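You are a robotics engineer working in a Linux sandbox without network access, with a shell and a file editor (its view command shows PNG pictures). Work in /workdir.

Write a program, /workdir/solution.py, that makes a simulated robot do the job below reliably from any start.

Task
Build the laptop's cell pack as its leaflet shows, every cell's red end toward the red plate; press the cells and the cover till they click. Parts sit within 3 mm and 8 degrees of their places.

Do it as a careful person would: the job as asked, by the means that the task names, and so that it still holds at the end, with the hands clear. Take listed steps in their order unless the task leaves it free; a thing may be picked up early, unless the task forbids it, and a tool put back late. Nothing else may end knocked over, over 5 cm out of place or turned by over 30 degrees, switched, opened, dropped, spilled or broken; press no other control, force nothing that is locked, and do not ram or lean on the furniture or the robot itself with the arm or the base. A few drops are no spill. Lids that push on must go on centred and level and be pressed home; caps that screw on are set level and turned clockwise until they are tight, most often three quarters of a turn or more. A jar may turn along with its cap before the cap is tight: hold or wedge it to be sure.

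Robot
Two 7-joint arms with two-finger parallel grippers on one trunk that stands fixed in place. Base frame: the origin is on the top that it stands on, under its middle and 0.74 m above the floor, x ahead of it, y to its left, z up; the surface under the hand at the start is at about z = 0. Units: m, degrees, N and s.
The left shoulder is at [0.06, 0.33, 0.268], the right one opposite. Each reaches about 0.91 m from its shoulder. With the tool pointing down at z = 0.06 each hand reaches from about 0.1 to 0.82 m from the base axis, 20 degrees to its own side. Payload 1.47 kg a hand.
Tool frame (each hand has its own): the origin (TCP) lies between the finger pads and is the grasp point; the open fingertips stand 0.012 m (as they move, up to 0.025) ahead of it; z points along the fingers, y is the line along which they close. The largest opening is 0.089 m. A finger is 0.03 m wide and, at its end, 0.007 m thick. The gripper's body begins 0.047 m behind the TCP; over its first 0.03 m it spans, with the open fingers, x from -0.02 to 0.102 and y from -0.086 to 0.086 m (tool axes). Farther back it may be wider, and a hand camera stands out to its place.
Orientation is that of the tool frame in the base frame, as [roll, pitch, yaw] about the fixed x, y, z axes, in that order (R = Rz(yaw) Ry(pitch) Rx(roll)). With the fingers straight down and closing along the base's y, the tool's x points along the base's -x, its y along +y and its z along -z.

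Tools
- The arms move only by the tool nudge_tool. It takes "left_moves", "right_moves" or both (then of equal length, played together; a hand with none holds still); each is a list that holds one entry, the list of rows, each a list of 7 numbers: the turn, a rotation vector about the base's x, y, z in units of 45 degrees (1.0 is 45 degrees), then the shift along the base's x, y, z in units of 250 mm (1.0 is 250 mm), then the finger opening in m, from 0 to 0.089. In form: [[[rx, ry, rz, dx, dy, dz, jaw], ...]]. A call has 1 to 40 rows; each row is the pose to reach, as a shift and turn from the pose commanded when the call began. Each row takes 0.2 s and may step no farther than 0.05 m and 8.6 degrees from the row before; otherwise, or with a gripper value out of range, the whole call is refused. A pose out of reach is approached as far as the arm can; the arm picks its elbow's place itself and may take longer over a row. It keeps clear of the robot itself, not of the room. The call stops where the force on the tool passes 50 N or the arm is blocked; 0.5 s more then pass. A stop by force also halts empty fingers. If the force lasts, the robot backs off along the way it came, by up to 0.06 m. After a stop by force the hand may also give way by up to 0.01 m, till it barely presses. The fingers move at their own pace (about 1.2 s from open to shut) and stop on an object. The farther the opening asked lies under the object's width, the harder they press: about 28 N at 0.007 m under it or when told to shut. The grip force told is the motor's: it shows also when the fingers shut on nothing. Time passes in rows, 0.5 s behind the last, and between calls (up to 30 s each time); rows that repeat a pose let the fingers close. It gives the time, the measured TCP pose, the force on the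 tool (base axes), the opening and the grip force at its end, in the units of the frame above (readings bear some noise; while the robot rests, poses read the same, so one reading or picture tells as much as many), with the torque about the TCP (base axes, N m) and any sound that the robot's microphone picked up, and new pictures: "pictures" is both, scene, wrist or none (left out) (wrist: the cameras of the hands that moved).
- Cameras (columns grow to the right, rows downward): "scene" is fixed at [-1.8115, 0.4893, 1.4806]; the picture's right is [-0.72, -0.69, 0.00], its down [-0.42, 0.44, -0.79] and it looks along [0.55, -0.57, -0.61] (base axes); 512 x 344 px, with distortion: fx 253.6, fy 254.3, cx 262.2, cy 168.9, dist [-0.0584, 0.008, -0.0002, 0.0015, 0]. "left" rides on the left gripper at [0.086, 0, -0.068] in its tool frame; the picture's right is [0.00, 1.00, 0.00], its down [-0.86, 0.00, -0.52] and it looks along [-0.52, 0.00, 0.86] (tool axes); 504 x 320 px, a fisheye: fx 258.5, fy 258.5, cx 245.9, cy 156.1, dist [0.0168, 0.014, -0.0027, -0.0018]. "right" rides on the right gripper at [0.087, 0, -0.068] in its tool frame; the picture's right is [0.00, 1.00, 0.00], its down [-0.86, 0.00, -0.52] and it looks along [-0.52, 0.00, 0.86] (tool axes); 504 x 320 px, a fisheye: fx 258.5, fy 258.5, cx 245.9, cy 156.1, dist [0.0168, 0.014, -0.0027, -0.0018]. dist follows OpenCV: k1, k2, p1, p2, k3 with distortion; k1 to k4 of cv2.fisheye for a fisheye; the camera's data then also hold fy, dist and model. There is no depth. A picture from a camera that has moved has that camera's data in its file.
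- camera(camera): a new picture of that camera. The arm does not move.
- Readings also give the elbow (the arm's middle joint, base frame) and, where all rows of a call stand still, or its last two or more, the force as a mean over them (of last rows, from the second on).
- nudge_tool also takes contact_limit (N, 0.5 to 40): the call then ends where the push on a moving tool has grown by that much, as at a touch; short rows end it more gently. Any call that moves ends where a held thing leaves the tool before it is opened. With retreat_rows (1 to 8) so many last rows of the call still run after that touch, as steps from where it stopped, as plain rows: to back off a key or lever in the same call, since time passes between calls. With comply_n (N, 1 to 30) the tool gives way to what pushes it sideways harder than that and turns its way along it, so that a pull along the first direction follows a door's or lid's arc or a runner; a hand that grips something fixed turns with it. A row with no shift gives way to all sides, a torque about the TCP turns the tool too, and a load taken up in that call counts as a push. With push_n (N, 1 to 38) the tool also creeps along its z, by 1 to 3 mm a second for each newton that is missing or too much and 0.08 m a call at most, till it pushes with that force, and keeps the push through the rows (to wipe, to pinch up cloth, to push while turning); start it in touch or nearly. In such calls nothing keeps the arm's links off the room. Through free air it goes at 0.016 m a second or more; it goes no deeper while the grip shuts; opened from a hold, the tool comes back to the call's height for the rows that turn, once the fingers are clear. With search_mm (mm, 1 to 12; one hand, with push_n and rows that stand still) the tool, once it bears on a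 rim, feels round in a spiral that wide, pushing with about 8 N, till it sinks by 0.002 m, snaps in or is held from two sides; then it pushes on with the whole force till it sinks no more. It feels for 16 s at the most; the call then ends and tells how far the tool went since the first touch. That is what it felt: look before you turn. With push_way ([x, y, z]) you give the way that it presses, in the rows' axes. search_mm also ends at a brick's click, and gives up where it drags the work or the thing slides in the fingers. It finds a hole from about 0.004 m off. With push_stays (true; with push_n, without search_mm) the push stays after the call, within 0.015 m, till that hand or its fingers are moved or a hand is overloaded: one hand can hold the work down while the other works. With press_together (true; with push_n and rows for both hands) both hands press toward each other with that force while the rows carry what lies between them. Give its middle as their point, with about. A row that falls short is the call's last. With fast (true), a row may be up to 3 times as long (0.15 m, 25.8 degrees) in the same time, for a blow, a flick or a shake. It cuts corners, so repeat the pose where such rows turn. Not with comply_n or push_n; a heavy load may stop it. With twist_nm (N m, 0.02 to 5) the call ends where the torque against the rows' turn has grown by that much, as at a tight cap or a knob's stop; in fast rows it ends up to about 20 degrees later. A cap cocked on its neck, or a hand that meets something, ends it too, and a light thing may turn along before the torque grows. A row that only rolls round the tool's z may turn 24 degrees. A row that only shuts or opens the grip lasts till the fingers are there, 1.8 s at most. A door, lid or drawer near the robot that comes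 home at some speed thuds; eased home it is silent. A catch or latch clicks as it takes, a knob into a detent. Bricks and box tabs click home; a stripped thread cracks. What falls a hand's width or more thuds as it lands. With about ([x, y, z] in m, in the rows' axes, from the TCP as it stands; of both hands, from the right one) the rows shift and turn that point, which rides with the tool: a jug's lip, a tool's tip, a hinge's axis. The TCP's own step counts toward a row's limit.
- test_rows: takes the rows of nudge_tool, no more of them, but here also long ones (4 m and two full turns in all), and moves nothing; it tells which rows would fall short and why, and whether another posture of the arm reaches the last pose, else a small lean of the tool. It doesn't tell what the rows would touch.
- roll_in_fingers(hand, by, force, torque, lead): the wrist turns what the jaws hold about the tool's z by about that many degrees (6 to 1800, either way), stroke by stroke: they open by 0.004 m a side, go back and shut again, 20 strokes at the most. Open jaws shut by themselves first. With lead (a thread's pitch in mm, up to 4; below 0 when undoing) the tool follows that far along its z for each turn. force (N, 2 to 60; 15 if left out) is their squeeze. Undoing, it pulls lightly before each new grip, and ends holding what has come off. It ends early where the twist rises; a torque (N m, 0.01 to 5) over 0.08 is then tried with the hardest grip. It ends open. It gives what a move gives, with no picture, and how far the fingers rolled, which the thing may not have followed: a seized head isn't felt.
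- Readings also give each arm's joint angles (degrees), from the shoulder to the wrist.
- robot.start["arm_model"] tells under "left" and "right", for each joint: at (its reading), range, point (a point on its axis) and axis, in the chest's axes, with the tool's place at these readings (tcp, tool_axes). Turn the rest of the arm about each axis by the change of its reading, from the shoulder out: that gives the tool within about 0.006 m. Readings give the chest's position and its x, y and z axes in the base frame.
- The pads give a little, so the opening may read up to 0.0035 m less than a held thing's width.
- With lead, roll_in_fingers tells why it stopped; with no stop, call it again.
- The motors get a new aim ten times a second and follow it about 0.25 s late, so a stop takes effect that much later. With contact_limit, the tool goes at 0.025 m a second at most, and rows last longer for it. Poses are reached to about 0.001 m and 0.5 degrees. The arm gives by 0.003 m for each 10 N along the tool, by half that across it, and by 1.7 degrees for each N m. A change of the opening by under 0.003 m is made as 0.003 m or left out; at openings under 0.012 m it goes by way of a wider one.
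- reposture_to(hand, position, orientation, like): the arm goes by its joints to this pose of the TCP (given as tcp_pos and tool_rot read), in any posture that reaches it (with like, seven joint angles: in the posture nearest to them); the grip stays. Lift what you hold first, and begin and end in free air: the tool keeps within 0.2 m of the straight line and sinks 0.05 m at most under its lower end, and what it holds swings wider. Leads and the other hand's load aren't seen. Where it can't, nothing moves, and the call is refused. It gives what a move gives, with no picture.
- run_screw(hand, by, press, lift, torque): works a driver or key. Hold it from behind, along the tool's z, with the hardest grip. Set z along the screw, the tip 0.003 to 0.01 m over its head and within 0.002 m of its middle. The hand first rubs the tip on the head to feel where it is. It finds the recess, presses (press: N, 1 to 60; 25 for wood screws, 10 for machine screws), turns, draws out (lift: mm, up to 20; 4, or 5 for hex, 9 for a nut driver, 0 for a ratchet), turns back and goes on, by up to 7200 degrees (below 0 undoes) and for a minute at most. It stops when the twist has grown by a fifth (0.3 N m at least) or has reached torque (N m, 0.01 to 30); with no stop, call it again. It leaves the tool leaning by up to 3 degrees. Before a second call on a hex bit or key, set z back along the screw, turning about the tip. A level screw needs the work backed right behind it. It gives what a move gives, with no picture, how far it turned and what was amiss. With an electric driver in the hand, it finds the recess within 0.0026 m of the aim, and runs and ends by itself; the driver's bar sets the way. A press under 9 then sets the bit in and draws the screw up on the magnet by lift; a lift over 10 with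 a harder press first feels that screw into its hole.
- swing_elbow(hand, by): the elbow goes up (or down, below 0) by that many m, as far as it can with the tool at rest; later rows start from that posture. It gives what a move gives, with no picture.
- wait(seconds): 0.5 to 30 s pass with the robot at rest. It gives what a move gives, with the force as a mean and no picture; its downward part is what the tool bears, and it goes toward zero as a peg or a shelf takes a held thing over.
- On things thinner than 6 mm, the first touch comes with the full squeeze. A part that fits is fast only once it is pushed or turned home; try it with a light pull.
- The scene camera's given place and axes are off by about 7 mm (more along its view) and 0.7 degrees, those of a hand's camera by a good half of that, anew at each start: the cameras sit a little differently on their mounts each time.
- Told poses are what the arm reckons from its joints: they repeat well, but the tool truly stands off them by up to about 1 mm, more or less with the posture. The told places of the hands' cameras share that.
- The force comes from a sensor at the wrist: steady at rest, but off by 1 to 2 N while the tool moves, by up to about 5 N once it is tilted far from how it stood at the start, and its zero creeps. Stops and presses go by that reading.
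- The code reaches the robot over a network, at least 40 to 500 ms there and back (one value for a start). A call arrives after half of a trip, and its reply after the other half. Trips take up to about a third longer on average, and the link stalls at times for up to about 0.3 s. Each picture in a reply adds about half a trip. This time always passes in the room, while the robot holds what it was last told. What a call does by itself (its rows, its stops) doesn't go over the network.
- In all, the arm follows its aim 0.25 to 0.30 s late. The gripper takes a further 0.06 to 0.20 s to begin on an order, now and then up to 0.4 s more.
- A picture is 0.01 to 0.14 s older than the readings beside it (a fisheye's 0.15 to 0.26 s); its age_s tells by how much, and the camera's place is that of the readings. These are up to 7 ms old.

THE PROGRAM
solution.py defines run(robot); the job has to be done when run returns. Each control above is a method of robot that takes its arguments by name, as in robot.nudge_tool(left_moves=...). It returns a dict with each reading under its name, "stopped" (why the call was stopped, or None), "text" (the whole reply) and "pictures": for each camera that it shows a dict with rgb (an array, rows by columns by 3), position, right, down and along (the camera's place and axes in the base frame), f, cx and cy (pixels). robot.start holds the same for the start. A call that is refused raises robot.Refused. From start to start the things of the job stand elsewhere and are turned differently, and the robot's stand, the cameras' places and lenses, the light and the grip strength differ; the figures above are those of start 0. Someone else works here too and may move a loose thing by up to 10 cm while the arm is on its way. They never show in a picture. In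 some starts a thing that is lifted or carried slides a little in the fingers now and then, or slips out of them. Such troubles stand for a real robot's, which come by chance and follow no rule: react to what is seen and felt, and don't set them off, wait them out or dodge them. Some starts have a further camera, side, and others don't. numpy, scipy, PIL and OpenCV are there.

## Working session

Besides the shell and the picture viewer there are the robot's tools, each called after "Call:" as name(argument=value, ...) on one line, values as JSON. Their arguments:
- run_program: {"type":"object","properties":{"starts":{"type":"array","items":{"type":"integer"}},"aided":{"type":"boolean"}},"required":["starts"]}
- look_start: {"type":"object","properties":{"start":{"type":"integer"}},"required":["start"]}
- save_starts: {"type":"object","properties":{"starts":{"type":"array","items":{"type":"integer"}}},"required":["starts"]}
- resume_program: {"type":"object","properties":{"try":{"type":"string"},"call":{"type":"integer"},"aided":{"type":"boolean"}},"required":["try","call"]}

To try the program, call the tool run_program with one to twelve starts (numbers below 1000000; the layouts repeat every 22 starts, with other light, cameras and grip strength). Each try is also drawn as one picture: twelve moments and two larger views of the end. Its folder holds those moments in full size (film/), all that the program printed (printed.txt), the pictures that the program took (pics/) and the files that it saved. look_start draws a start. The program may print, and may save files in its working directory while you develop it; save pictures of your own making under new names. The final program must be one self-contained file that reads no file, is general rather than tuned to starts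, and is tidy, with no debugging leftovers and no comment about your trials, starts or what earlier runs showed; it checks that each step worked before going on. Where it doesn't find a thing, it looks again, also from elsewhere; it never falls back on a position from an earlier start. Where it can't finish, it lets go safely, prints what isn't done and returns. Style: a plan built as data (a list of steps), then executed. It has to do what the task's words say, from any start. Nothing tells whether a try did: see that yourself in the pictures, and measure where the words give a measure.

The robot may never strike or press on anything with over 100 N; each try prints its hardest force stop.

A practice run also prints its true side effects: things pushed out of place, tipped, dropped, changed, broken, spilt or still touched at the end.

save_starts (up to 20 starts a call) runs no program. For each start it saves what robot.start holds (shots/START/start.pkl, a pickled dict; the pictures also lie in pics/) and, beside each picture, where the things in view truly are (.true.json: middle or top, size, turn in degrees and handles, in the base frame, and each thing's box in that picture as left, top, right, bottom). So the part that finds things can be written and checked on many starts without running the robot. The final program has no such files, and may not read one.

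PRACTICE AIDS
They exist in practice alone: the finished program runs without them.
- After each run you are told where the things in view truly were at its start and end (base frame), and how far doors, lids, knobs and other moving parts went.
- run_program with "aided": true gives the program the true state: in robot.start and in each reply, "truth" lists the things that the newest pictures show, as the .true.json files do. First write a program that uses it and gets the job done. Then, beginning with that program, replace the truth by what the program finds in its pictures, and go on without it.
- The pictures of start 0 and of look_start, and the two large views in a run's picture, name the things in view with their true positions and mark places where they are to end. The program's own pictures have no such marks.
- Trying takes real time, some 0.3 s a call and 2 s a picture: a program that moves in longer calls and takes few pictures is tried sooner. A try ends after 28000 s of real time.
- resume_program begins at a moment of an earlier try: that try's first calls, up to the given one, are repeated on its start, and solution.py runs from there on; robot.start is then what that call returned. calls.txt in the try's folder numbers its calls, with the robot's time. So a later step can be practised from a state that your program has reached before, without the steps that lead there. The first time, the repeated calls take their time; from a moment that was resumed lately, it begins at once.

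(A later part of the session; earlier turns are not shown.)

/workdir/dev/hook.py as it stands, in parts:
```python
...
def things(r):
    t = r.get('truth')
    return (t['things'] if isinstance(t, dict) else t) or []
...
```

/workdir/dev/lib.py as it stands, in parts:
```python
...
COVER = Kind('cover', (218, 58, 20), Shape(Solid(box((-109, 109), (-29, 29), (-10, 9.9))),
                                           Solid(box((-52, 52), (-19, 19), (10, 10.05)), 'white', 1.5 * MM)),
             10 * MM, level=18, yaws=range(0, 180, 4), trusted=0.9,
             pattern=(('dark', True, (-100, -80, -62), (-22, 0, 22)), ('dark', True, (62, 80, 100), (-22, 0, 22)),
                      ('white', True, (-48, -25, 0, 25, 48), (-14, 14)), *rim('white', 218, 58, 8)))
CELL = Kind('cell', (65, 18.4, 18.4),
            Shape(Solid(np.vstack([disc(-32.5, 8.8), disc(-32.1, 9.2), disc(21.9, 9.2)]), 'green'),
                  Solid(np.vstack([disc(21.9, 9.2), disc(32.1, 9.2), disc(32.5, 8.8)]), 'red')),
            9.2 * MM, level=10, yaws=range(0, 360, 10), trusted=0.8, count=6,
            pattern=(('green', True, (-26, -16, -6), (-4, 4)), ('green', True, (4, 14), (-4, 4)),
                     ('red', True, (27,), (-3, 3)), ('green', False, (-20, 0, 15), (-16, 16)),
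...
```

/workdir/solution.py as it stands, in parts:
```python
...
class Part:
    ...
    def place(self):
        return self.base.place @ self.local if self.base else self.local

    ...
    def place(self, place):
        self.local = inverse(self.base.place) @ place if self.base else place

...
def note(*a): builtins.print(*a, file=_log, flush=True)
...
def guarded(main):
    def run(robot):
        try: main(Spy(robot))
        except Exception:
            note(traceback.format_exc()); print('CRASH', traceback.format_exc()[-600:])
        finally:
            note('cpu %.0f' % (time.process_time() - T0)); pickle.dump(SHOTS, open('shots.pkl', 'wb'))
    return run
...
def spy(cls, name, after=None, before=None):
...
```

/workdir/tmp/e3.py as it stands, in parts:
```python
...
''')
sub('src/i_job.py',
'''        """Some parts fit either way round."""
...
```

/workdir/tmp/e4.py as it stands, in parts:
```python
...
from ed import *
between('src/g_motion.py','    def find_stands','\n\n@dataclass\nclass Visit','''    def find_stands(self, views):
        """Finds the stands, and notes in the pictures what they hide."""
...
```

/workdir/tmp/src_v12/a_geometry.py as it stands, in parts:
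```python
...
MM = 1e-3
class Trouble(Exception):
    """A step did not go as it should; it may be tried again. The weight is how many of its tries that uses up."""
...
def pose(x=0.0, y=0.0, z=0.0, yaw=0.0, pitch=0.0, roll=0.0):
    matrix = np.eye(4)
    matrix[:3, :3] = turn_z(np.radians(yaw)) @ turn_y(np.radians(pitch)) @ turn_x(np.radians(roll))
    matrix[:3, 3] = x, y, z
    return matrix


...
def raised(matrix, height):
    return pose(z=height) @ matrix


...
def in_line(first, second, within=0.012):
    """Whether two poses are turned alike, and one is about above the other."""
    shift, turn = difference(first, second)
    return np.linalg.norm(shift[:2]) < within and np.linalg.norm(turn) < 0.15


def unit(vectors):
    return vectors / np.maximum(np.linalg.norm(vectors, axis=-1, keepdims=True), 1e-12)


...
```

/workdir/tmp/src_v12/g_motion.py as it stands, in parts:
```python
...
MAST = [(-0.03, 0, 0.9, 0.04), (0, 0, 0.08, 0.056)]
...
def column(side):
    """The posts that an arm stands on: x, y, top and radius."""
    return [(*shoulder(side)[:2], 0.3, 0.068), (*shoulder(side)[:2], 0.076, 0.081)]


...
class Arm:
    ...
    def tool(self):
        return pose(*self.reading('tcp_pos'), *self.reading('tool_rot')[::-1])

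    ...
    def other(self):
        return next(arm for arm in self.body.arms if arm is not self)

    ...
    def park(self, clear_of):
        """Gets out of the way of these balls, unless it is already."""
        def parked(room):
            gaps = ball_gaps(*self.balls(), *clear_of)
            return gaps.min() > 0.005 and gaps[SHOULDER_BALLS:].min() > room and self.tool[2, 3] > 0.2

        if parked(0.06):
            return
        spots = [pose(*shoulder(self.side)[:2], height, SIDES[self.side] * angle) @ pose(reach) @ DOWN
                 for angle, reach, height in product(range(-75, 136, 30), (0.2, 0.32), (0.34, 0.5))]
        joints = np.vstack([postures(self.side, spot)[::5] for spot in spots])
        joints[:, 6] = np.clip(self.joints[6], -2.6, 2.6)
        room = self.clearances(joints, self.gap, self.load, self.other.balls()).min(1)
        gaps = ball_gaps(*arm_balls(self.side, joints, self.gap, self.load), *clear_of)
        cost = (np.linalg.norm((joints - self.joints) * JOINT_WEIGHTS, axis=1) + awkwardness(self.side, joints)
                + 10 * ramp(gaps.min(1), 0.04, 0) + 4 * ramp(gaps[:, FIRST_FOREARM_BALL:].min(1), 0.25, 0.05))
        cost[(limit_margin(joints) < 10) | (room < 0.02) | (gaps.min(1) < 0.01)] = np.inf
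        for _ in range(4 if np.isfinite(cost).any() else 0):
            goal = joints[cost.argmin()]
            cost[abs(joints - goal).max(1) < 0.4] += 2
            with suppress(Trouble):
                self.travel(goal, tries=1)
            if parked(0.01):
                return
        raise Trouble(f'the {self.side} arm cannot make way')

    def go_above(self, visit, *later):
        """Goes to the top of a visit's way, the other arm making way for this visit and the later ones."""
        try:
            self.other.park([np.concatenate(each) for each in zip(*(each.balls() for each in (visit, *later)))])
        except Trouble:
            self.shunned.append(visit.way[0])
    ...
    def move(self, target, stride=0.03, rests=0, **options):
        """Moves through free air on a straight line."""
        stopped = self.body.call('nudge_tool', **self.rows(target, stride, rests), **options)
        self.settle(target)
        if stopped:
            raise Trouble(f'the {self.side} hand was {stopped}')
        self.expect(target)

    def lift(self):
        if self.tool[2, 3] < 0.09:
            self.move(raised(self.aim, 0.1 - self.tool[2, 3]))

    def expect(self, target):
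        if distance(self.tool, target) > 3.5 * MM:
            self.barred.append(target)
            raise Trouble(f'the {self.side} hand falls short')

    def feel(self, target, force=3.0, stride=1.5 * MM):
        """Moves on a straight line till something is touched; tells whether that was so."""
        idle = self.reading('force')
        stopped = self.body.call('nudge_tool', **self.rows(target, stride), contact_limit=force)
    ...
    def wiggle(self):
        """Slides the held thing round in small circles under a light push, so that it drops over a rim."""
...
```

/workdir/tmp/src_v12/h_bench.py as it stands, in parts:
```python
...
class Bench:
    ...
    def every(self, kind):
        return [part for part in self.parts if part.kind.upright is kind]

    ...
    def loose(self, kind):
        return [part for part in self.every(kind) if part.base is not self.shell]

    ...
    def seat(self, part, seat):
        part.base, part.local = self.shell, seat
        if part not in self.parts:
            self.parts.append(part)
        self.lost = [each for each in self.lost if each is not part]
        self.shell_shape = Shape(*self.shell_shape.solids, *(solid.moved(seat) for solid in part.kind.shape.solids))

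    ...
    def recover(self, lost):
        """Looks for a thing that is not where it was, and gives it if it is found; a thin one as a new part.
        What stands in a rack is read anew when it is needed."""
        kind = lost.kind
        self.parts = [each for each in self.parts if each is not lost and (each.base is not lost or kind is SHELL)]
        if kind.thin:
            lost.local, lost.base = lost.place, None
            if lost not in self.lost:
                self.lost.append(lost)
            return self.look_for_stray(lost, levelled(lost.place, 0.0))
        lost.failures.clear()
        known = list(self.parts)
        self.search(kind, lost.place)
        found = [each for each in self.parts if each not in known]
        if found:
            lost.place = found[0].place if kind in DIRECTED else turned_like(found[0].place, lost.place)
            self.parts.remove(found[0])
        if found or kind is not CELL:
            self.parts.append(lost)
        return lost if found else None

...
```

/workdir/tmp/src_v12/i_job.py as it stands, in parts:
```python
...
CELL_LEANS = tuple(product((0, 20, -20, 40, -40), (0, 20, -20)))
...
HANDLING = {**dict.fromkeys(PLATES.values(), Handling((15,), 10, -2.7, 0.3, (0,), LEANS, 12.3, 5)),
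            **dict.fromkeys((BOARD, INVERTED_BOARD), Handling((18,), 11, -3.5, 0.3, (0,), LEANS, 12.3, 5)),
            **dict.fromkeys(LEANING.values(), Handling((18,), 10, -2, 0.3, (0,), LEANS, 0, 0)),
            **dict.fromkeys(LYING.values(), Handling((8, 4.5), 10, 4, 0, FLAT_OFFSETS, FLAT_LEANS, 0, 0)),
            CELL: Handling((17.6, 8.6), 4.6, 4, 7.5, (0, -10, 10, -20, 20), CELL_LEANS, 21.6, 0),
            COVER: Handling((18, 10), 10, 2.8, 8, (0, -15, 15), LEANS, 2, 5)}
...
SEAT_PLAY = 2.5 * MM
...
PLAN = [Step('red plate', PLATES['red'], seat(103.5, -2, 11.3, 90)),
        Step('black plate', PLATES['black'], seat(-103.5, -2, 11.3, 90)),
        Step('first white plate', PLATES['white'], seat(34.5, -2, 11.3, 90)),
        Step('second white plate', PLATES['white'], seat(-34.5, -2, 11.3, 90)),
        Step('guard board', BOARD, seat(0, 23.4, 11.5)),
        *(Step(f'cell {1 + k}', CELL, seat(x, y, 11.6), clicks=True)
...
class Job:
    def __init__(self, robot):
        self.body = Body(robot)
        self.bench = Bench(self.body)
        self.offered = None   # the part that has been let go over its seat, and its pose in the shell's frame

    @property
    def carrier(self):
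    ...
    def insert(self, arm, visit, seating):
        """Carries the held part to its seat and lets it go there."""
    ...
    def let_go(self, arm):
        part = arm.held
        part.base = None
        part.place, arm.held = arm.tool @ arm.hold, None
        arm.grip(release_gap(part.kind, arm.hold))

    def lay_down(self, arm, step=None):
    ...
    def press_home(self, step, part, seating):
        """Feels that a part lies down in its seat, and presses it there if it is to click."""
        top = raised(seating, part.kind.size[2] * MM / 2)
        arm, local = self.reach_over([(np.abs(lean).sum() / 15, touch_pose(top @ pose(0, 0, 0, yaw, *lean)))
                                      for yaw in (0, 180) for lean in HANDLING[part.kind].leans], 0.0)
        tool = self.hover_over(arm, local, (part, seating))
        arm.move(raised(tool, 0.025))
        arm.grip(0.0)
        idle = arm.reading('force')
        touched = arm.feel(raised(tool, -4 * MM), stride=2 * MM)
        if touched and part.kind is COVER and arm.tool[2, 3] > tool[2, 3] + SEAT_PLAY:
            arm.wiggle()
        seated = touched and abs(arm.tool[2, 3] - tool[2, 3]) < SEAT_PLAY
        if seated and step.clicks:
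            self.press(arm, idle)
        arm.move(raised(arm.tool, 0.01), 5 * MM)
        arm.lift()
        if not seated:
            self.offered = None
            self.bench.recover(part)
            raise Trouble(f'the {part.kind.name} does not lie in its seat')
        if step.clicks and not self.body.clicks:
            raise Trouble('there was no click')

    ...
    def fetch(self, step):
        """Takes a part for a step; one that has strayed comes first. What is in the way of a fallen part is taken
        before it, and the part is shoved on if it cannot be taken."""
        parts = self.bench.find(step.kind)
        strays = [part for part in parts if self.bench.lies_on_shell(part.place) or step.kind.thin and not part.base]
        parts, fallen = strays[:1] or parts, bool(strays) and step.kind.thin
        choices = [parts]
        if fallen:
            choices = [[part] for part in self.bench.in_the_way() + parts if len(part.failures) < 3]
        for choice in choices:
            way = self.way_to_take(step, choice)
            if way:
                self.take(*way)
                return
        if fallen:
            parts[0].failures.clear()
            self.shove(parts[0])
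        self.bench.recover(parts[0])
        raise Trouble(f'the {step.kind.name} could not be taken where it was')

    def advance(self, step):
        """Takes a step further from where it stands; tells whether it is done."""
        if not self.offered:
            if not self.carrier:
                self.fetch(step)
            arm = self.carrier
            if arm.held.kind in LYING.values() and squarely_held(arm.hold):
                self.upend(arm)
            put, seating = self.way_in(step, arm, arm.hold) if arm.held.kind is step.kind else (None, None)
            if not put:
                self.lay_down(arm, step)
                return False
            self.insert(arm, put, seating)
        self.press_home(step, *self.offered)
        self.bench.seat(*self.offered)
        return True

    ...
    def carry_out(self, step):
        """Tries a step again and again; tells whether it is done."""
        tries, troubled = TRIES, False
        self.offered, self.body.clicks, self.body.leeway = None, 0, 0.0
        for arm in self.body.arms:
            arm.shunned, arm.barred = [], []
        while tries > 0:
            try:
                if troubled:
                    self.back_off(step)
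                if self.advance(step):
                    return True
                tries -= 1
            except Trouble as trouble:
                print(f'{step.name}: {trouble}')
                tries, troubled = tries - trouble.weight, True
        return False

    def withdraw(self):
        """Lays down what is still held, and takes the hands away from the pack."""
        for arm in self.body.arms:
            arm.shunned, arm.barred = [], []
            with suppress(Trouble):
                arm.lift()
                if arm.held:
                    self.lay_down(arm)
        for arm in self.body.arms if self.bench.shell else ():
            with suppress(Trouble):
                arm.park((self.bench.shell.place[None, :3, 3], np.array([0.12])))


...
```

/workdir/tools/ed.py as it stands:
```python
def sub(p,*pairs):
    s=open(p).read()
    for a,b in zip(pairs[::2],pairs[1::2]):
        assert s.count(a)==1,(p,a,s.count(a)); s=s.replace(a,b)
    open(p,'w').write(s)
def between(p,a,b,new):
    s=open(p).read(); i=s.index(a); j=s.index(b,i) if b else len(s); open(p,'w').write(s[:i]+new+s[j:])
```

```bash
cd /workdir && cat tools/tcp.py; grep -n "def in_line" -A8 src/a_geometry.py; grep -n "class Part" -A32 src/e_shapes.py src/f_finding.py src/h_bench.py | head -60; grep -n "class Trouble" -A8 src/*.py; ls runs/056_start101 runs/056_start104; head -8 runs/056_start101/printed.txt; head -8 runs/056_start104/printed.txt; head -5 runs/056_start101/calls.txt; cat dev/hook.py | head -90
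```

```text
import sys; sys.path.insert(0,'/workdir/tools')
from vis import *
import json,os
d='/workdir/runs/'+sys.argv[1]; a,b=int(sys.argv[2]),int(sys.argv[3]); ims=[]
for f in sorted(glob.glob(d+'/pics/*.json')):
    n=os.path.basename(f)[:-5]
    if a<=int(n.split('_')[0])<=b and 'scene' not in n and 'side' not in n and 'true' not in n:
        j=json.load(open(f)); c=np.eye(4); c[:3,0]=j['right']; c[:3,1]=j['down']; c[:3,2]=j['along']; c[:3,3]=j['position']
        t=c@inverse(CAMERA_MOUNT); s='%s %s lean%.0f'%(n,ps(t),np.degrees(np.arccos(min(1,-t[2,2])))); print(s)
        ims.append(label(cv2.imread(f[:-5]+'.png')[::-1,::-1],s))
if len(ims)<=12: grid(ims,3)
98:def in_line(first, second, within=0.012):
99-    """Whether two poses are turned alike, and one is about above the other."""
100-    shift, turn = difference(first, second)
101-    return np.linalg.norm(shift[:2]) < within and np.linalg.norm(turn) < 0.15
102-
103-
104-def unit(vectors):
105-    return vectors / np.maximum(np.linalg.norm(vectors, axis=-1, keepdims=True), 1e-12)
106-
src/e_shapes.py:77:class Part:
src/e_shapes.py-78-    """A thing on the table, or in a rack or the shell: its pose is then kept in that base's frame."""
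src/e_shapes.py-79-    kind: Kind
src/e_shapes.py-80-    local: np.ndarray
src/e_shapes.py-81-    base: 'Part' = None
src/e_shapes.py-82-    failures: list = field(default_factory=list)
src/e_shapes.py-83-
src/e_shapes.py-84-    @property
src/e_shapes.py-85-    def place(self):
src/e_shapes.py-86-        return self.base.place @ self.local if self.base else self.local
src/e_shapes.py-87-
src/e_shapes.py-88-    @place.setter
src/e_shapes.py-89-    def place(self, place):
src/e_shapes.py-90-        self.local = inverse(self.base.place) @ place if self.base else place
src/e_shapes.py-91-
src/e_shapes.py-92-    def gaps(self, points):
src/e_shapes.py-93-        return self.kind.hull.gaps(carried(inverse(self.place), points))
src/e_shapes.py-94-
src/e_shapes.py-95-
src/e_shapes.py-96-def rim(colour, length, width, beyond):
src/e_shapes.py-97-    """Pattern rows that ask for another colour beyond each side of a rectangle."""
src/e_shapes.py-98-    along, across = np.linspace(-0.4, 0.4, 4) * length, (-width / 4, width / 4)
src/e_shapes.py-99-    return tuple(row for way in (1, -1) for row in ((colour, False, along, (way * (width / 2 + beyond),)),
src/e_shapes.py-100-                                                    (colour, False, (way * (length / 2 + beyond),), across)))
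src/e_shapes.py-101-
src/e_shapes.py-102-
src/e_shapes.py-103-def shell_solids():
src/e_shapes.py-104-    solids = [Solid(slab(108.3, 28.95, (0, 4.7), 1), 'case', 4 * MM),
src/e_shapes.py-105-              Solid(box((-106.7, 106.7), (-26.8, 26.8), (4.6, 11.5)), 'case', 4 * MM)]
src/e_shapes.py-106-    solids += [Solid(box((-101.5, 101.5), (y - 1.2, y + 1.2), (2, 11))) for y in (20.2, -2, -24.2)]
src/e_shapes.py-107-    solids += [Solid(box((-106, 106), (y - 0.6, y + 0.6), (2, 11.4))) for y in (-26, 26)]
src/e_shapes.py-108-    solids += [Solid(box((x - 0.7, x + 0.7), (-26.7, 26.7), (2, 11.4))) for x in (-106, 106)]
src/e_shapes.py-109-    return solids
src/a_geometry.py:25:class Trouble(Exception):
src/a_geometry.py-26-    """A step did not go as it should; it may be tried again. The weight is how many of its tries that uses up."""
src/a_geometry.py-27-
src/a_geometry.py-28-    def __init__(self, message, weight=1):
src/a_geometry.py-29-        super().__init__(message)
src/a_geometry.py-30-        self.weight = weight
src/a_geometry.py-31-
src/a_geometry.py-32-
src/a_geometry.py-33-# ---------------------------------------------------------------- geometry
runs/056_start101:
calls.txt
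film
film.png
pics
printed.txt
solution.py

runs/056_start104:
calls.txt
film
film.png
pics
printed.txt
solution.py
second white plate: the left hand was stopped in row 3 (left hand): the held thing left the tool; the commanded pose is now the measured one
cell 4: the cell does not lie in its seat
cell 5: the cell is not where it was
cell 6: the cell does not lie in its seat
cell 6: the fingers do not get down beside the cell
cell 6: the cell is not between the fingers
cell 6: the cell has moved
cell 6: the fingers do not get down beside the cell
cell 5: the left hand was stopped in row 3 (left hand): the held thing left the tool; the commanded pose is now the measured one
cell 6: the cell does not lie in its seat
cell 6: the fingers do not get down beside the cell
cell 6: the fingers do not get down beside the cell
cell 6: the fingers do not get down beside the cell
cell 6: the fingers do not get down beside the cell
cell 6: the fingers do not get down beside the cell
cell 6: the fingers do not get down beside the cell
1 1.9 s reposture_to
2 2.7 s nudge_tool
3 7.3 s reposture_to
4 8.1 s nudge_tool
5 10.9 s reposture_to


# ================================================================ development hook
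import pickle, time, traceback, builtins
np.set_printoptions(precision=2, suppress=True, linewidth=200)
_log = open('log.txt', 'w'); SHOTS = []; TAG = ['']; T0 = time.process_time(); TRUTH = {}
def note(*a): builtins.print(*a, file=_log, flush=True)
def ps(m): return '(%.1f %.1f %.1f|%.1f)' % (*m[:3, 3] * 1e3, heading(m))
def things(r):
    t = r.get('truth')
    return (t['things'] if isinstance(t, dict) else t) or []
class Spy:
    def __init__(s, robot): s.r = robot; s.start = robot.start; s.Refused = robot.Refused; s.n = 0; s.last = robot.start
    def __getattr__(s, name):
        def call(**k):
            s.n += 1
            try: r = getattr(s.r, name)(**k)
            except s.Refused as e:
                note(f'#{s.n} {name} REFUSED', e, np.round(k['like']) if 'like' in k else ''); raise
            if name == 'test_rows':
                note(f'#{s.n} test', r['text'][:300]); return r
            s.last = r
            h = k.get('hand') or ('left' if 'left_moves' in k else 'right')
            x = ''
            if name == 'reposture_to': x = 'J%s off %.0f' % (np.round(r[h + '_joint angles']).astype(int), abs(np.array(k['like']) - r[h + '_joint angles']).max())
            elif name == 'nudge_tool':
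                w = np.array(k[h + '_moves'][0]); x = 'd%s r%.1f n%d%s%s' % (w[-1, 3:6] * 250, np.linalg.norm(w[-1, :3]) * 45, len(w), ' lim%g' % k['contact_limit'] if 'contact_limit' in k else '', ' PIC%d' % len(SHOTS) if 'pictures' in k else '')
            note(f"  #{s.n} t{r['time_s']:.0f} {name[:3]} {h[0]} {x} -> {np.array(r[h + '_tcp_pos']) * 1e3} g{r[h + '_finger_gap'] * 1e3:.1f} F{np.array(r[h + '_force'])}", r.get('heard') or '', 'STOP ' + r['stopped'][:150] if r['stopped'] else '')
            if r['stopped'] and 'as much as was asked' not in r['stopped']: note('!! STOP', s.n, r['stopped'][:200])
            return r
        return call
_view = Arm.view
def view_(self, picture):
    v = _view(self, picture); v.n = len(SHOTS); v.truth = things(self.body.reply)
    SHOTS.append(dict(pic={**picture, 'rgb': cv2.imencode('.png', picture['rgb'])[1]}, tool=self.tool, mount=self.mount.copy(), gap=self.gap, hand=self.side, tag=TAG[0], truth=v.truth,
                      held=self.held and self.held.kind.name, hold=self.hold, call=self.body.robot.n, joints=[a.joints for a in self.body.arms]))
    return v
Arm.view = view_
def guarded(main):
    def run(robot):
        try: main(Spy(robot))
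        except Exception:
            note(traceback.format_exc()); print('CRASH', traceback.format_exc()[-600:])
        finally:
            note('cpu %.0f' % (time.process_time() - T0)); pickle.dump(SHOTS, open('shots.pkl', 'wb'))
    return run
NAMES = {'cell rest': 'cell rest', 'shell': 'shell', 'cover': 'cover', 'cell': 'lithium', 'plate rack': 'plate rack', 'board rack': 'board rack', 'guard board': 'guard', 'red plate': 'red con', 'black plate': 'black con', 'white plate': 'white con'}
def versus(kind, place, view):
    ts = [t for t in getattr(view, 'truth', []) if NAMES.get(kind.name, '?') in t['name'] and 'centre' in t]
    if not ts: return ''
    t = min(ts, key=lambda t: np.linalg.norm(place[:3, 3] - t['centre']))
    d = place[:3, :3].T @ (place[:3, 3] - t['centre']) * 1e3
    a = (heading(place) - t['yaw'] - (90 if 'plate' in kind.name and 'rack' not in kind.name else 0) + 180) % 360 - 180
    return 'ERR[%.1f %.1f %.1f|%.1f] tilt%s' % (*d[:2], 0 if kind.paint == 'pink' or kind is SHELL else d[2], a, t['tilt'])
def spy(cls, name, after=None, before=None):
    f = getattr(cls, name)
    def g(self, *a, **k):
        if before: before(self, *a, **k)
        try: r = f(self, *a, **k)
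        except Trouble as e:
            if not hasattr(e, 'seen'): note('!! TROUBLE in', name, ':', e); e.seen = 1
            raise
        if after: after(r, self, *a, **k)
        return r
    setattr(cls, name, g)
LAST = []
_fit = fit
def fit(views, shape, guess, slack, reaches=(8, 4, 2, 2), covers=()):
    r = _fit(views, shape, guess, slack, reaches, covers); LAST.append(r); return r
def fits():
    s = ' '.join('%.2f' % r.match for r in LAST[-6:]); LAST.clear(); return s
def tag(t): TAG[0] = t
spy(Bench, 'track', lambda r, s, p, v, *a: note('   track', p.kind.name, r, ps(p.place), 'p%.1f' % -np.degrees(p.place[2, 0]), versus(p.kind, p.place, v[-1]), fits()))
spy(Bench, 'register', lambda r, s, k, v: note('   register', k.name, [ps(p.place) for p in s.every(k)], fits() and ''))
spy(Bench, 'calibrate_on', lambda r, s, a, p: note('   calibrated', a.side, p.kind.name, r, (inverse(CAMERA_MOUNT) @ a.mount)[:3, 3] * 1e3, np.degrees(difference(CAMERA_MOUNT, a.mount)[1]), ps(p.place), fits()), lambda s, a, p: tag('cal'))
spy(Room, 'find_stands', lambda r, s, v: note('   room', s.walls, [ps(p) for p in s.stands]))
spy(Job, 'advance', None, lambda s, st: (note('== STEP', st.name, 'cpu %.0f' % (time.process_time() - T0)), tag(st.name)))
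spy(Job, 'take', None, lambda s, g, v, *l: note(' take', g.part.kind.name, ps(g.part.place), v.arm.side, 'grasp', ps(g.tool), 'lean %.0f %.0f' % tuple(np.degrees(g.tool[2, :2])), 'open %.0f' % (g.opening * 1e3), 'cost %.1f %.1f' % (g.cost, v.cost), ['%.1f' % x.cost for x in l]))
def rel(a, b): d = inverse(a) @ b; return '[%.1f %.1f %.1f|p%.1f y%.1f]' % (*d[:3, 3] * 1e3, -np.degrees(d[2, 0]), heading(d))
OLD = [0]
spy(Job, 'measure_hold', lambda r, s, a, v: note('   hold', a.held.kind.name, 'CHANGED' * (not np.allclose(OLD[0], a.tool @ a.hold)), rel(OLD[0], a.tool @ a.hold), fits()), lambda s, a, v: OLD.__setitem__(0, a.tool @ a.hold))
LASTV = lambda: type('V', (), dict(truth=SHOTS[-1]['truth']))
spy(Job, 'line_up', lambda r, s, a, *_: note('   book', a.held.kind.name, versus(a.held.kind, a.tool @ a.hold, LASTV())))
spy(Job, 'reach_over', lambda r, s, *a: note('   over', r[0].side, ps(r[1]), 'lean %.0f' % np.degrees(np.arccos(min(1, -r[1][2, 2])))))
spy(Arm, 'wiggle', lambda r, s: note('   wiggled', ps(s.tool)))
for n in ('insert', 'draw_out', 'press_home', 'lay_down', 'withdraw'): spy(Job, n, None, lambda s, *a, n=n: note(' ' + n))
for n in ('find_plates', 'find_board'): spy(Bench, n, lambda r, s, rack: note('   racked', [(p.kind.name, ps(p.local)) for p in s.parts if p.base is rack]))
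for n in ('recover', 'search'): spy(Bench, n, None, lambda s, *a, n=n: note(' ' + n))
for n in ('travel', 'park', 'move', 'feel'): spy(Arm, n)
spy(Job, 'fetch', lambda r, s, st: s.body.leeway and note('!! leeway', s.body.leeway))
```

```bash
cd /workdir && cat tools/ed.py dev/main.py tools/rep.sh && cat > tmp/e1.py <<'EOF'
import sys; sys.path.insert(0, '/workdir/tools')
from ed import *
sub('src/a_geometry.py', '''        self.weight = weight

''', '''        self.weight = weight


class FallsShort(Trouble):
    """The robot does not let a hand get to a pose."""

''')
sub('src/g_motion.py', '''    def lift(self):
        if self.tool[2, 3] < 0.09:
            self.move(raised(self.aim, 0.1 - self.tool[2, 3]))
''', '''    def lift(self):
        """Rises clear of the things. Close to a post, the robot may allow that only farther from it."""
        for _ in range(4):
            with suppress(FallsShort):
                if self.tool[2, 3] < 0.09:
                    self.move(raised(self.aim, 0.1 - self.tool[2, 3]))
                return
            post = min(MAST + column(self.side) + column(self.other.side),
                       key=lambda each: np.linalg.norm(self.tool[:2, 3] - each[:2]) - each[3])
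            self.feel(pose(*unit(self.tool[:2, 3] - post[:2]) * 0.012, 3 * MM) @ self.aim, stride=3 * MM)
        raise Trouble(f'the {self.side} hand cannot rise')
''')
sub('src/g_motion.py', '''            raise Trouble(f'the {self.side} hand falls short')''', '''            raise FallsShort(f'the {self.side} hand falls short')''')
sub('src/h_bench.py', '''        if kind.thin:
            lost.local, lost.base = lost.place, None
            if lost''', '''        lost.local, lost.base = lost.place, None
        if kind.thin:
            if lost''')
sub('src/i_job.py', '''        self.offered = None   # the part that has been let go over its seat, and its pose in the shell's frame
''', '''        self.offered = None   # the part that has been let go over its seat, and its pose in the shell's frame
        self.misfits = 0      # how often it has been felt not to lie there
''')
sub('src/i_job.py', '''        if touched and part.kind is COVER and arm.tool[2, 3] > tool[2, 3] + SEAT_PLAY:
            arm.wiggle()
''', '''        if touched and step.clicks and SEAT_PLAY < arm.tool[2, 3] - tool[2, 3] < 12 * MM:
            arm.wiggle()
''')
sub('src/i_job.py', '''            self.offered = None
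            self.bench.recover(part)
            raise Trouble(f'the {part.kind.name} does not lie in its seat')''', '''            self.offered, self.misfits = None, self.misfits + 1
            self.bench.recover(part)
            raise Trouble(f'the {part.kind.name} does not lie in its seat')''')
sub('src/i_job.py', '''        before it, and the part is shoved on if it cannot be taken."""
''', '''        before it, and the part is shoved on if it cannot be taken."""
        self.misfits = 0
''')
sub('src/i_job.py', '''    def advance(self, step):
        """Takes a step further from where it stands; tells whether it is done."""
        if not self.offered:
''', '''    def lodged(self, step):
        """A cell that has dropped into a pocket the right way round stays there till it is that pocket's turn.
        Gives the step's own, with its seat."""
        shell = self.bench.shell
        for part, later in product(self.bench.loose(CELL), PLAN[PLAN.index(step):]):
            if later.kind is CELL and in_line(part.place, shell.place @ later.seat, 4 * MM):
                part.base, part.local = shell, later.seat
        return next(((part, step.seat) for part in self.bench.every(CELL) if part.local is step.seat), None)

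    def advance(self, step):
        """Takes a step further from where it stands; tells whether it is done."""
        if not self.offered and not self.carrier and self.misfits < 2:
            self.offered = self.lodged(step)
        if not self.offered:
''')
sub('src/i_job.py', '''        self.offered, self.body.clicks, self.body.leeway = None, 0, 0.0
''', '''        self.offered, self.misfits, self.body.clicks, self.body.leeway = None, 0, 0, 0.0
''')
sub('src/i_job.py', '''            with suppress(Trouble):
                arm.lift()
                if arm.held:
                    self.lay_down(arm)
''', '''            with suppress(Trouble):
                arm.lift()
            with suppress(Trouble):
                if arm.held:
                    self.lay_down(arm)
            with suppress(Trouble):
                if arm.held:
                    arm.feel(raised(arm.aim, -arm.tool[2, 3]), stride=5 * MM)
                    self.let_go(arm)
                    arm.lift()
''')
EOF
python3 tmp/e1.py && grep -n "def pose" -A10 src/a_geometry.py
```

```text
def sub(p,*pairs):
    s=open(p).read()
    for a,b in zip(pairs[::2],pairs[1::2]):
        assert s.count(a)==1,(p,a,s.count(a)); s=s.replace(a,b)
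    open(p,'w').write(s)
def between(p,a,b,new):
    s=open(p).read(); i=s.index(a); j=s.index(b,i) if b else len(s); open(p,'w').write(s[:i]+new+s[j:])
run = guarded(run)
#!/bin/bash
# rep.sh batch: troubles and doubtful checks of each run
for d in $(ls -d /workdir/runs/${1}_*); do
  echo "$(basename $d): $(tail -1 $d/printed.txt | cut -c1-80) | $(grep -o '#[0-9]* t[0-9]*' $d/log.txt | tail -1) $(tail -1 $d/log.txt | cut -c1-40) refused $(grep -c REFUSED $d/log.txt) offers $(grep -c '   book' $d/log.txt)"
  awk '/== STEP/{s=$3" "$4} /!! |CHANGED|wiggled| lay_down| shove| upend/{print "    " NR, s, substr($0,2,130)} /   book.*ERR/{ t=$0; sub(/.*ERR\[/,"",t); split(t,e,/[ |]/); if (e[1]^2>6.25 || e[3]^2>9) print "    " NR, s, substr($0,3,100)} /calibrated.*False/{print "    " NR, substr($0,3,50)}' $d/log.txt | sed 's/TROUBLE in //' | head -${2:-12}
done
39:def pose(x=0.0, y=0.0, z=0.0, yaw=0.0, pitch=0.0, roll=0.0):
40-    matrix = np.eye(4)
41-    matrix[:3, :3] = turn_z(np.radians(yaw)) @ turn_y(np.radians(pitch)) @ turn_x(np.radians(roll))
42-    matrix[:3, 3] = x, y, z
43-    return matrix
44-
45-
46-def turn_about(axis, angle):
47-    """Rotation matrices about the x, y or z axis (0, 1, 2) for any array of angles in radians."""
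48-    i, j = (axis + 1) % 3, (axis + 2) % 3
49-    matrix = np.zeros(np.shape(angle) + (3, 3))
```

```bash
cd /workdir && cat > tmp/e2.py <<'EOF'
import sys; sys.path.insert(0, '/workdir/tools')
from ed import *
between('src/i_job.py', '''        shell = self.bench.shell
        for part, later in product(self.bench.loose(CELL)''', '''    def advance(''', '''        shell, own = self.bench.shell, None
        for part, later in product(self.bench.every(CELL), PLAN[PLAN.index(step):]):
            if later.kind is CELL and in_line(part.place, shell.place @ later.seat, 4 * MM):
                part.base, part.local = shell, later.seat
                own = (part, step.seat) if later is step else own
        return own

''')
sub('src/i_job.py', '''                arm.lift()
            with suppress(Trouble):
                if arm.held:
                    self.lay_down(arm)
''', '''                arm.lift()
                if arm.held:
                    self.lay_down(arm)
''', '''        """Lays down what is still held, and takes the hands away from the pack."""''',
'''        """Lays down what is still held, if need be right where it is, and takes the hands away from the pack."""''')
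EOF
python3 tmp/e2.py
cat > dev/lean.py <<'EOF'
# stress: cells are always held with a lean along their length, and let go a little off along it
HANDLING[CELL].leans = ((20, 0), (-20, 0), (20, 20), (-20, -20), (20, -20), (-20, 20), (40, 0), (-40, 0))
_reach = Job.press_home
def press_home_(self, step, part, seating):
    old = HANDLING[CELL].leans; HANDLING[CELL].leans = CELL_LEANS
    try: return _reach(self, step, part, seating)
    finally: HANDLING[CELL].leans = old
Job.press_home = press_home_
_line = Job.line_up
ERRS = [1.5, -1.5, 2.2, -2.2, 1.0, -1.0, 0, 0, 0, 0, 0, 0, 0, 0, 0, 0, 0, 0, 0]
def line_up_(self, arm, visit, seating):
    tool = _line(self, arm, visit, seating)
    if arm.held.kind is CELL:
        e = ERRS.pop(0) if ERRS else 0; note('!! injected', e)
        tool = pose(*self.bench.shell.place[:3, 0] * e * MM) @ tool
    return tool
Job.line_up = line_up_
spy(Job, 'lodged', lambda r, s, st: r and note('!! lodged', st.name))
run = guarded(run)
EOF
tools/build.sh dev dev/lean.py; python3 -c "import ast;ast.parse(open('solution.py').read())"
```

```text
(no output)
```

Call:
run_program(starts=[101,104,12], aided=true)

```text
start 101: the program ran to its end; ended at 1064 s after 602 calls; force stops 0; side effects: none; picture: runs/059_start101/film.png
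truly, at the start (base frame, m): lower battery shell middle [0.22, 0.342, 0.006], turned -76.0 degrees; black contact plate middle [0.351, 0.524, 0.014], turned -92.0 degrees; white contact plate middle [0.353, 0.604, 0.014], turned -92.0 degrees; white contact plate middle [0.35, 0.484, 0.014], turned -92.0 degrees; red contact plate middle [0.352, 0.564, 0.014], turned -92.0 degrees; green guard board middle [0.403, 0.091, 0.014], turned -118.0 degrees; green lithium cell middle [0.082, 0.596, 0.009], turned -22.0 degrees; green lithium cell middle [0.165, 0.501, 0.009], turned 143.0 degrees; green lithium cell middle [0.465, 0.508, 0.009], turned -131.0 degrees; green lithium cell middle [0.099, 0.187, 0.009], turned 0.0 degrees; green lithium cell middle [0.146, 0.094, 0.009], turned 106.0 degrees; green lithium cell middle [0.448, 0.223, 0.009], turned 142.0 degrees; battery cover middle [0.349, 0.282, 0.01], turned -88.0 degrees; pink board rack middle [0.403, 0.091, 0.006], turned -118.0 degrees; letter y keycap middle [0.326, -0.052, 0.006], turned 80.0 degrees; pink plate rack middle [0.352, 0.544, 0.006], turned -92.0 degrees
truly, at the end (base frame, m): lower battery shell middle [0.253, 0.347, 0.006], turned -84.0 degrees; black contact plate middle [0.244, 0.45, 0.011], turned -84.0 degrees; white contact plate middle [0.248, 0.381, 0.011], turned -84.0 degrees; white contact plate middle [0.255, 0.312, 0.011], turned -84.0 degrees; red contact plate middle [0.262, 0.244, 0.011], turned -85.0 degrees; green guard board middle [0.278, 0.349, 0.012], turned -84.0 degrees; green lithium cell middle [0.256, 0.416, 0.012], turned -84.0 degrees; green lithium cell middle [0.248, 0.277, 0.012], turned -84.0 degrees; green lithium cell middle [0.263, 0.348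, 0.012], turned -84.0 degrees; green lithium cell middle [0.241, 0.346, 0.012], turned -84.0 degrees; green lithium cell middle [0.27, 0.279, 0.012], turned -84.0 degrees; green lithium cell middle [0.234, 0.414, 0.012], turned -84.0 degrees; battery cover middle [0.253, 0.347, 0.015], turned -84.0 degrees
guard board: the left hand was stopped in row 2 (left hand): the held thing left the tool; the commanded pose is now the measured one
guard board: the guard board could not be taken where it was
guard board: the guard board could not be taken where it was
cell 3: the cell does not lie in its seat
cell 4: the right arm was stopped on its way: stopped (right hand): the held thing left the tool; the commanded pose is now the measured one
cell 4: the cell does not lie in its seat
cell 4: the fingers do not get down beside the cell
cell 6: the cell has moved
The pack is built.

start 104: the program ran to its end; ended at 1327 s after 585 calls; force stops 0; side effects: none; picture: runs/059_start104/film.png
truly, at the start (base frame, m): lower battery shell middle [0.162, 0.014, 0.006], turned -48.0 degrees; black contact plate middle [0.355, 0.218, 0.014], turned -87.0 degrees; white contact plate middle [0.351, 0.298, 0.014], turned -87.0 degrees; white contact plate middle [0.356, 0.178, 0.014], turned -87.0 degrees; red contact plate middle [0.353, 0.258, 0.014], turned -87.0 degrees; green guard board middle [0.321, -0.214, 0.014], turned -86.0 degrees; green lithium cell middle [0.35, 0.391, 0.009], turned 102.0 degrees; green lithium cell middle [0.433, 0.25, 0.009], turned 92.0 degrees; green lithium cell middle [0.453, 0.143, 0.009], turned 88.0 degrees; green lithium cell middle [0.446, 0.044, 0.009], turned 98.0 degrees; green lithium cell middle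 [0.506, -0.208, 0.009], turned -177.0 degrees; green lithium cell middle [0.158, -0.222, 0.014], turned 140.0 degrees; battery cover middle [0.369, 0.005, 0.01], turned -89.0 degrees; pink plate rack middle [0.354, 0.238, 0.006], turned -87.0 degrees; battery leaflet middle [0.625, 0.136, 0.133], turned -94.0 degrees; pink cell rest middle [0.258, 0.25, 0.004], turned -90.0 degrees
truly, at the end (base frame, m): lower battery shell middle [0.158, 0.011, 0.006], turned -46.0 degrees; black contact plate middle [0.084, 0.085, 0.011], turned -46.0 degrees; white contact plate middle [0.133, 0.035, 0.011], turned -46.0 degrees; white contact plate middle [0.18, -0.016, 0.011], turned -46.0 degrees; green guard board middle [0.175, 0.028, 0.012], turned -46.0 degrees; green lithium cell middle [0.117, 0.068, 0.012], turned -46.0 degrees; green lithium cell middle [0.212, -0.032, 0.012], turned -46.0 degrees; green lithium cell middle [0.165, 0.018, 0.012], turned -46.0 degrees; green lithium cell middle [0.101, 0.052, 0.012], turned -46.0 degrees; green lithium cell middle [0.196, -0.048, 0.012], turned -46.0 degrees; green lithium cell middle [0.149, 0.002, 0.012], turned -46.0 degrees; battery cover middle [0.158, 0.011, 0.015], turned -46.0 degrees; pink board rack middle [0.321, -0.213, 0.006], turned -86.0 degrees; letter y keycap middle [0.326, -0.352, 0.006], turned 80.0 degrees; letter m keycap middle [0.274, -0.352, 0.006], turned -105.0 degrees; letter c keycap middle [0.322, -0.406, 0.006], turned -96.0 degrees
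black plate: the right hand was stopped in row 2 (right hand): the held thing left the tool; the commanded pose is now the measured one
cell 2: the cell does not lie in its seat
cell 3: the cell does not lie in its seat
cell 5: the cell has moved
cell 5: the left arm was stopped on its way: stopped (left hand): the held thing left the tool; the commanded pose is now the measured one
cell 5: the cell is not between the fingers
The pack is built.

start 12: the program ran to its end; ended at 991 s after 584 calls; force stops 0; side effects: none; picture: runs/059_start12/film.png
truly, at the start (base frame, m): lower battery shell middle [0.267, -0.083, 0.006], turned -89.0 degrees; black contact plate middle [0.352, 0.167, 0.014], turned -88.0 degrees; white contact plate middle [0.35, 0.247, 0.014], turned -88.0 degrees; white contact plate middle [0.354, 0.127, 0.014], turned -88.0 degrees; red contact plate middle [0.351, 0.207, 0.014], turned -88.0 degrees; green guard board middle [0.347, -0.296, 0.014], turned -72.0 degrees; green lithium cell middle [0.096, 0.19, 0.009], turned 86.0 degrees; green lithium cell middle [0.186, -0.022, 0.009], turned 96.0 degrees; green lithium cell middle [0.135, -0.14, 0.009], turned 17.0 degrees; green lithium cell middle [0.451, -0.256, 0.009], turned 83.0 degrees; green lithium cell middle [0.349, -0.399, 0.009], turned 15.0 degrees; green lithium cell middle [0.192, -0.27, 0.013], turned 172.0 degrees; battery cover middle [0.352, -0.065, 0.01], turned -88.0 degrees; battery leaflet middle [0.508, 0.041, 0.133], turned -89.0 degrees; pink plate rack middle [0.352, 0.187, 0.006], turned -88.0 degrees; pink board rack middle [0.347, -0.296, 0.006], turned -72.0 degrees
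truly, at the end (base frame, m): lower battery shell middle [0.267, -0.08, 0.006], turned -89.0 degrees; black contact plate middle [0.263, 0.023, 0.011], turned -89.0 degrees; white contact plate middle [0.264, -0.046, 0.011], turned -89.0 degrees; white contact plate middle [0.266, -0.115, 0.011], turned -89.0 degrees; red contact plate middle [0.267, -0.184, 0.011], turned -89.0 degrees; green guard board middle [0.291, -0.08, 0.012], turned -89.0 degrees; green lithium cell middle [0.254, -0.012, 0.012], turned -89.0 degrees; green lithium cell middle [0.278, -0.149, 0.012], turned -89.0 degrees; green lithium cell middle [0.277, -0.08, 0.012], turned -89.0 degrees; green lithium cell middle [0.256, -0.15, 0.012], turned -89.0 degrees; green lithium cell middle [0.276, -0.011, 0.012], turned -89.0 degrees; green lithium cell middle [0.255, -0.081, 0.012], turned -89.0 degrees; battery cover middle [0.267, -0.08, 0.015], turned -89.0 degrees; pink board rack middle [0.347, -0.296, 0.006], turned -72.0 degrees; pink cell rest middle [0.247, -0.292, 0.004], turned -87.0 degrees; letter y keycap middle [0.326, -0.452, 0.006], turned 80.0 degrees
cell 1: the left arm was stopped on its way: stopped (left hand): the held thing left the tool; the commanded pose is now the measured one
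cell 1: the cell does not lie in its seat
cell 2: the left hand was stopped in row 2 (left hand): the held thing left the tool; the commanded pose is now the measured one
cell 2: the cell does not lie in its seat
cell 5: the left hand was stopped in row 2 (left hand): the held thing left the tool; the commanded pose is now the measured one
cell 5: the cell does not lie in its seat
cell 6: the cell is not where it was
cell 6: the cell had to be rolled to where the hand has room
cell 6: the left arm finds no free way
cell 6: the left arm finds no free way
The pack is built.
```

```bash
cd /workdir && tools/rep.sh 059 70 | cut -c1-150
```

```text
059_start101: The pack is built. | #602 t1064 cpu 134 refused 0 offers 16
    250 guard board ! STOP 167 stopped in row 2 (left hand): the held thing left the tool; the commanded pose is now the measured one
    251 guard board ! move : the left hand was stopped in row 2 (left hand): the held thing left the tool; the commanded pose is now the me
    269 guard board ! stray guard board lying (429.2 76.7 3.8|62.3) t18 raw z4.1 ERR[ 0.17  0.72 -0.21] tilt73
    271 guard board shove
    294 guard board ! stray guard board lying (430.2 76.2 1.0|62.3) t0 raw z1.9 ERR[0.22 0.18 0.  ] tilt90
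    295 guard board ! fetch : the guard board could not be taken where it was
    298 guard board shove
    320 guard board ! stray guard board lying (378.5 -22.1 1.0|62.5) t0 raw z1.8 ERR[ 0.46 -0.07  0.  ] tilt90
    321 guard board ! fetch : the guard board could not be taken where it was
    337 guard board upend
    343 guard board lay_down
    366 guard board ! stray guard board standing (443.0 362.2 9.0|96.1) t0 raw z9.2 ERR[0.   0.19 0.  ] tilt0
    429 cell 1 ! injected 1.5
    477 cell 2 ! injected -1.5
    518 cell 3 ! injected 2.2
    533 cell 3   wiggled (255.8 410.8 56.7|-84.0)
    542 cell 3 ! press_home : the cell does not lie in its seat
    544 cell 3 ! lodged cell 3
    554 cell 3   wiggled (252.4 411.5 46.6|95.8)
    579 cell 4 ! STOP 395 stopped (right hand): the held thing left the tool; the commanded pose is now the measured one
    580 cell 4 ! travel : the right arm was stopped on its way: stopped (right hand): the held thing left the tool; the commanded pose
    616 cell 4 ! injected -2.2
    641 cell 4 ! press_home : the cell does not lie in its seat
    652 cell 4 ! take : the fingers do not get down beside the cell
    667 cell 4 lay_down
    696 cell 4 ! injected 1.0
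    736 cell 5 ! injected -1.0
    744 cell 5 ! injected 0
    771 cell 6 ! take : the cell has moved
    791 cell 6   hold cell CHANGED [1.5 -0.0 0.5|p0.5 y0.0] 0.73 1.00
    794 cell 6   hold cell CHANGED [0.5 0.0 0.4|p0.1 y0.0] 0.76 0.93
    797 cell 6 ! injected 0
    802 cell 6   hold cell CHANGED [0.4 -0.0 -0.2|p-2.6 y0.0] 0.76 0.97
    805 cell 6 ! injected 0
    810 cell 6   hold cell CHANGED [-0.2 0.0 -0.1|p-0.2 y-0.0] 0.75 0.97
    813 cell 6 ! injected 0
    863 cover cpu   wiggled (253.2 339.8 33.3|96.2)
059_start104: The pack is built. | #585 t1327 cpu 246 refused 0 offers 22
    122 black plate ! STOP 80 stopped in row 2 (right hand): the held thing left the tool; the commanded pose is now the measured one
    123 black plate ! move : the right hand was stopped in row 2 (right hand): the held thing left the tool; the commanded pose is now the 
    145 black plate ! stray black plate leaning (352.8 218.7 13.6|2.2) t11 raw z13.2 ERR[-0.19 -0.32 -0.4 ] tilt12
    159 black plate lay_down
    181 black plate ! stray black plate standing (277.1 60.1 8.8|-48.3) t0 raw z8.2 ERR[-0.86 -0.95 -0.2 ] tilt0
    357 cell 1 ! injected 1.5
    365 cell 1 ! injected -1.5
    401 cell 2   hold cell CHANGED [-0.4 0.0 0.4|p2.4 y-0.0] 0.52 0.47 0.66 0.03 0.19 0.00
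    407 cell 2 ! injected 2.2
    432 cell 2 ! press_home : the cell does not lie in its seat
    451 cell 2   hold cell CHANGED [-1.2 0.0 1.3|p-1.3 y0.0] 0.63 0.89
    457 cell 2 ! injected -2.2
    462 cell 2   hold cell CHANGED [-0.8 -0.0 0.6|p2.8 y0.0] 0.56 0.81
    464 cell 2  book cell ERR[0.3 -0.0 -3.3|0.7] tilt15
    465 cell 2 ! injected 1.0
    515 cell 3 ! injected -1.0
    533 cell 3   wiggled (119.3 68.1 55.7|133.3)
    543 cell 3 ! press_home : the cell does not lie in its seat
    568 cell 3   hold cell CHANGED [1.3 0.0 -0.1|p0.5 y0.0] 0.70 0.87
    575 cell 3 ! injected 0
    583 cell 3 ! injected 0
    591 cell 3 ! injected 0
    605 cell 3 ! injected 0
    613 cell 3 ! injected 0
    628 cell 3 ! injected 0
    674 cell 4 ! injected 0
    704 cell 5 ! take : the cell has moved
    721 cell 5 ! STOP 468 stopped (left hand): the held thing left the tool; the commanded pose is now the measured one
    722 cell 5 ! travel : the left arm was stopped on its way: stopped (left hand): the held thing left the tool; the commanded pose i
    748 cell 5 ! STOP 486 stopped in row 1 (left hand): the held thing left the tool; the commanded pose is now the measured one
    750 cell 5 ! take : the cell is not between the fingers
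    772 cell 5   hold cell CHANGED [1.3 0.0 -0.5|p7.4 y0.0] 0.75 0.44 0.35 0.22 0.10 0.80
    775 cell 5   hold cell CHANGED [0.1 -0.0 -0.1|p-0.4 y0.0] 0.49 0.83
    778 cell 5 ! injected 0
    783 cell 5   hold cell CHANGED [-2.0 0.0 0.9|p1.9 y0.0] 0.40 0.88
    785 cell 5  book cell ERR[0.8 -0.6 -3.2|-1.5] tilt129
    786 cell 5 ! injected 0
    829 cell 6 ! injected 0
    877 cover cpu   wiggled (157.5 9.7 34.1|133.4)
059_start12: The pack is built. | #584 t990 cpu 104 refused 0 offers 16
    47  calibrated right shell False [-0. -0.  0.] [0. 0.
    59  calibrated right shell False [-0. -0.  0.] [0. 0.
    297 cell 1 ! STOP 200 stopped (left hand): the held thing left the tool; the commanded pose is now the measured one
    298 cell 1 ! travel : the left arm was stopped on its way: stopped (left hand): the held thing left the tool; the commanded pose i
    330 cell 1 ! injected 1.5
    352 cell 1 ! press_home : the cell does not lie in its seat
    375 cell 1 ! injected -1.5
    383 cell 1 ! injected 2.2
    418 cell 2 ! STOP 276 stopped in row 2 (left hand): the held thing left the tool; the commanded pose is now the measured one
    419 cell 2 ! move : the left hand was stopped in row 2 (left hand): the held thing left the tool; the commanded pose is now the me
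    451 cell 2 ! injected -2.2
    466 cell 2   wiggled (275.2 -82.4 55.4|91.1)
    475 cell 2 ! press_home : the cell does not lie in its seat
    501 cell 2 ! injected 1.0
    543 cell 3 ! injected -1.0
    558 cell 3   wiggled (275.6 -12.4 44.5|90.9)
    589 cell 4 ! injected 0
    626 cell 5 ! STOP 413 stopped in row 2 (left hand): the held thing left the tool; the commanded pose is now the measured one
    627 cell 5 ! move : the left hand was stopped in row 2 (left hand): the held thing left the tool; the commanded pose is now the me
    629 cell 5 ! STOP 414 stopped in row 1 (left hand): the held thing left the tool; the commanded pose is now the measured one
    661 cell 5 ! injected 0
    684 cell 5 ! press_home : the cell does not lie in its seat
    712 cell 5 ! injected 0
    750 cell 6 ! take : the cell is not where it was
    770 cell 6 ! take : the cell had to be rolled to where the hand has room
    785 cell 6 lay_down
    798 cell 6 ! travel : the left arm finds no free way
    801 cell 6 ! travel : the left arm finds no free way
    825 cell 6 ! injected 0
```

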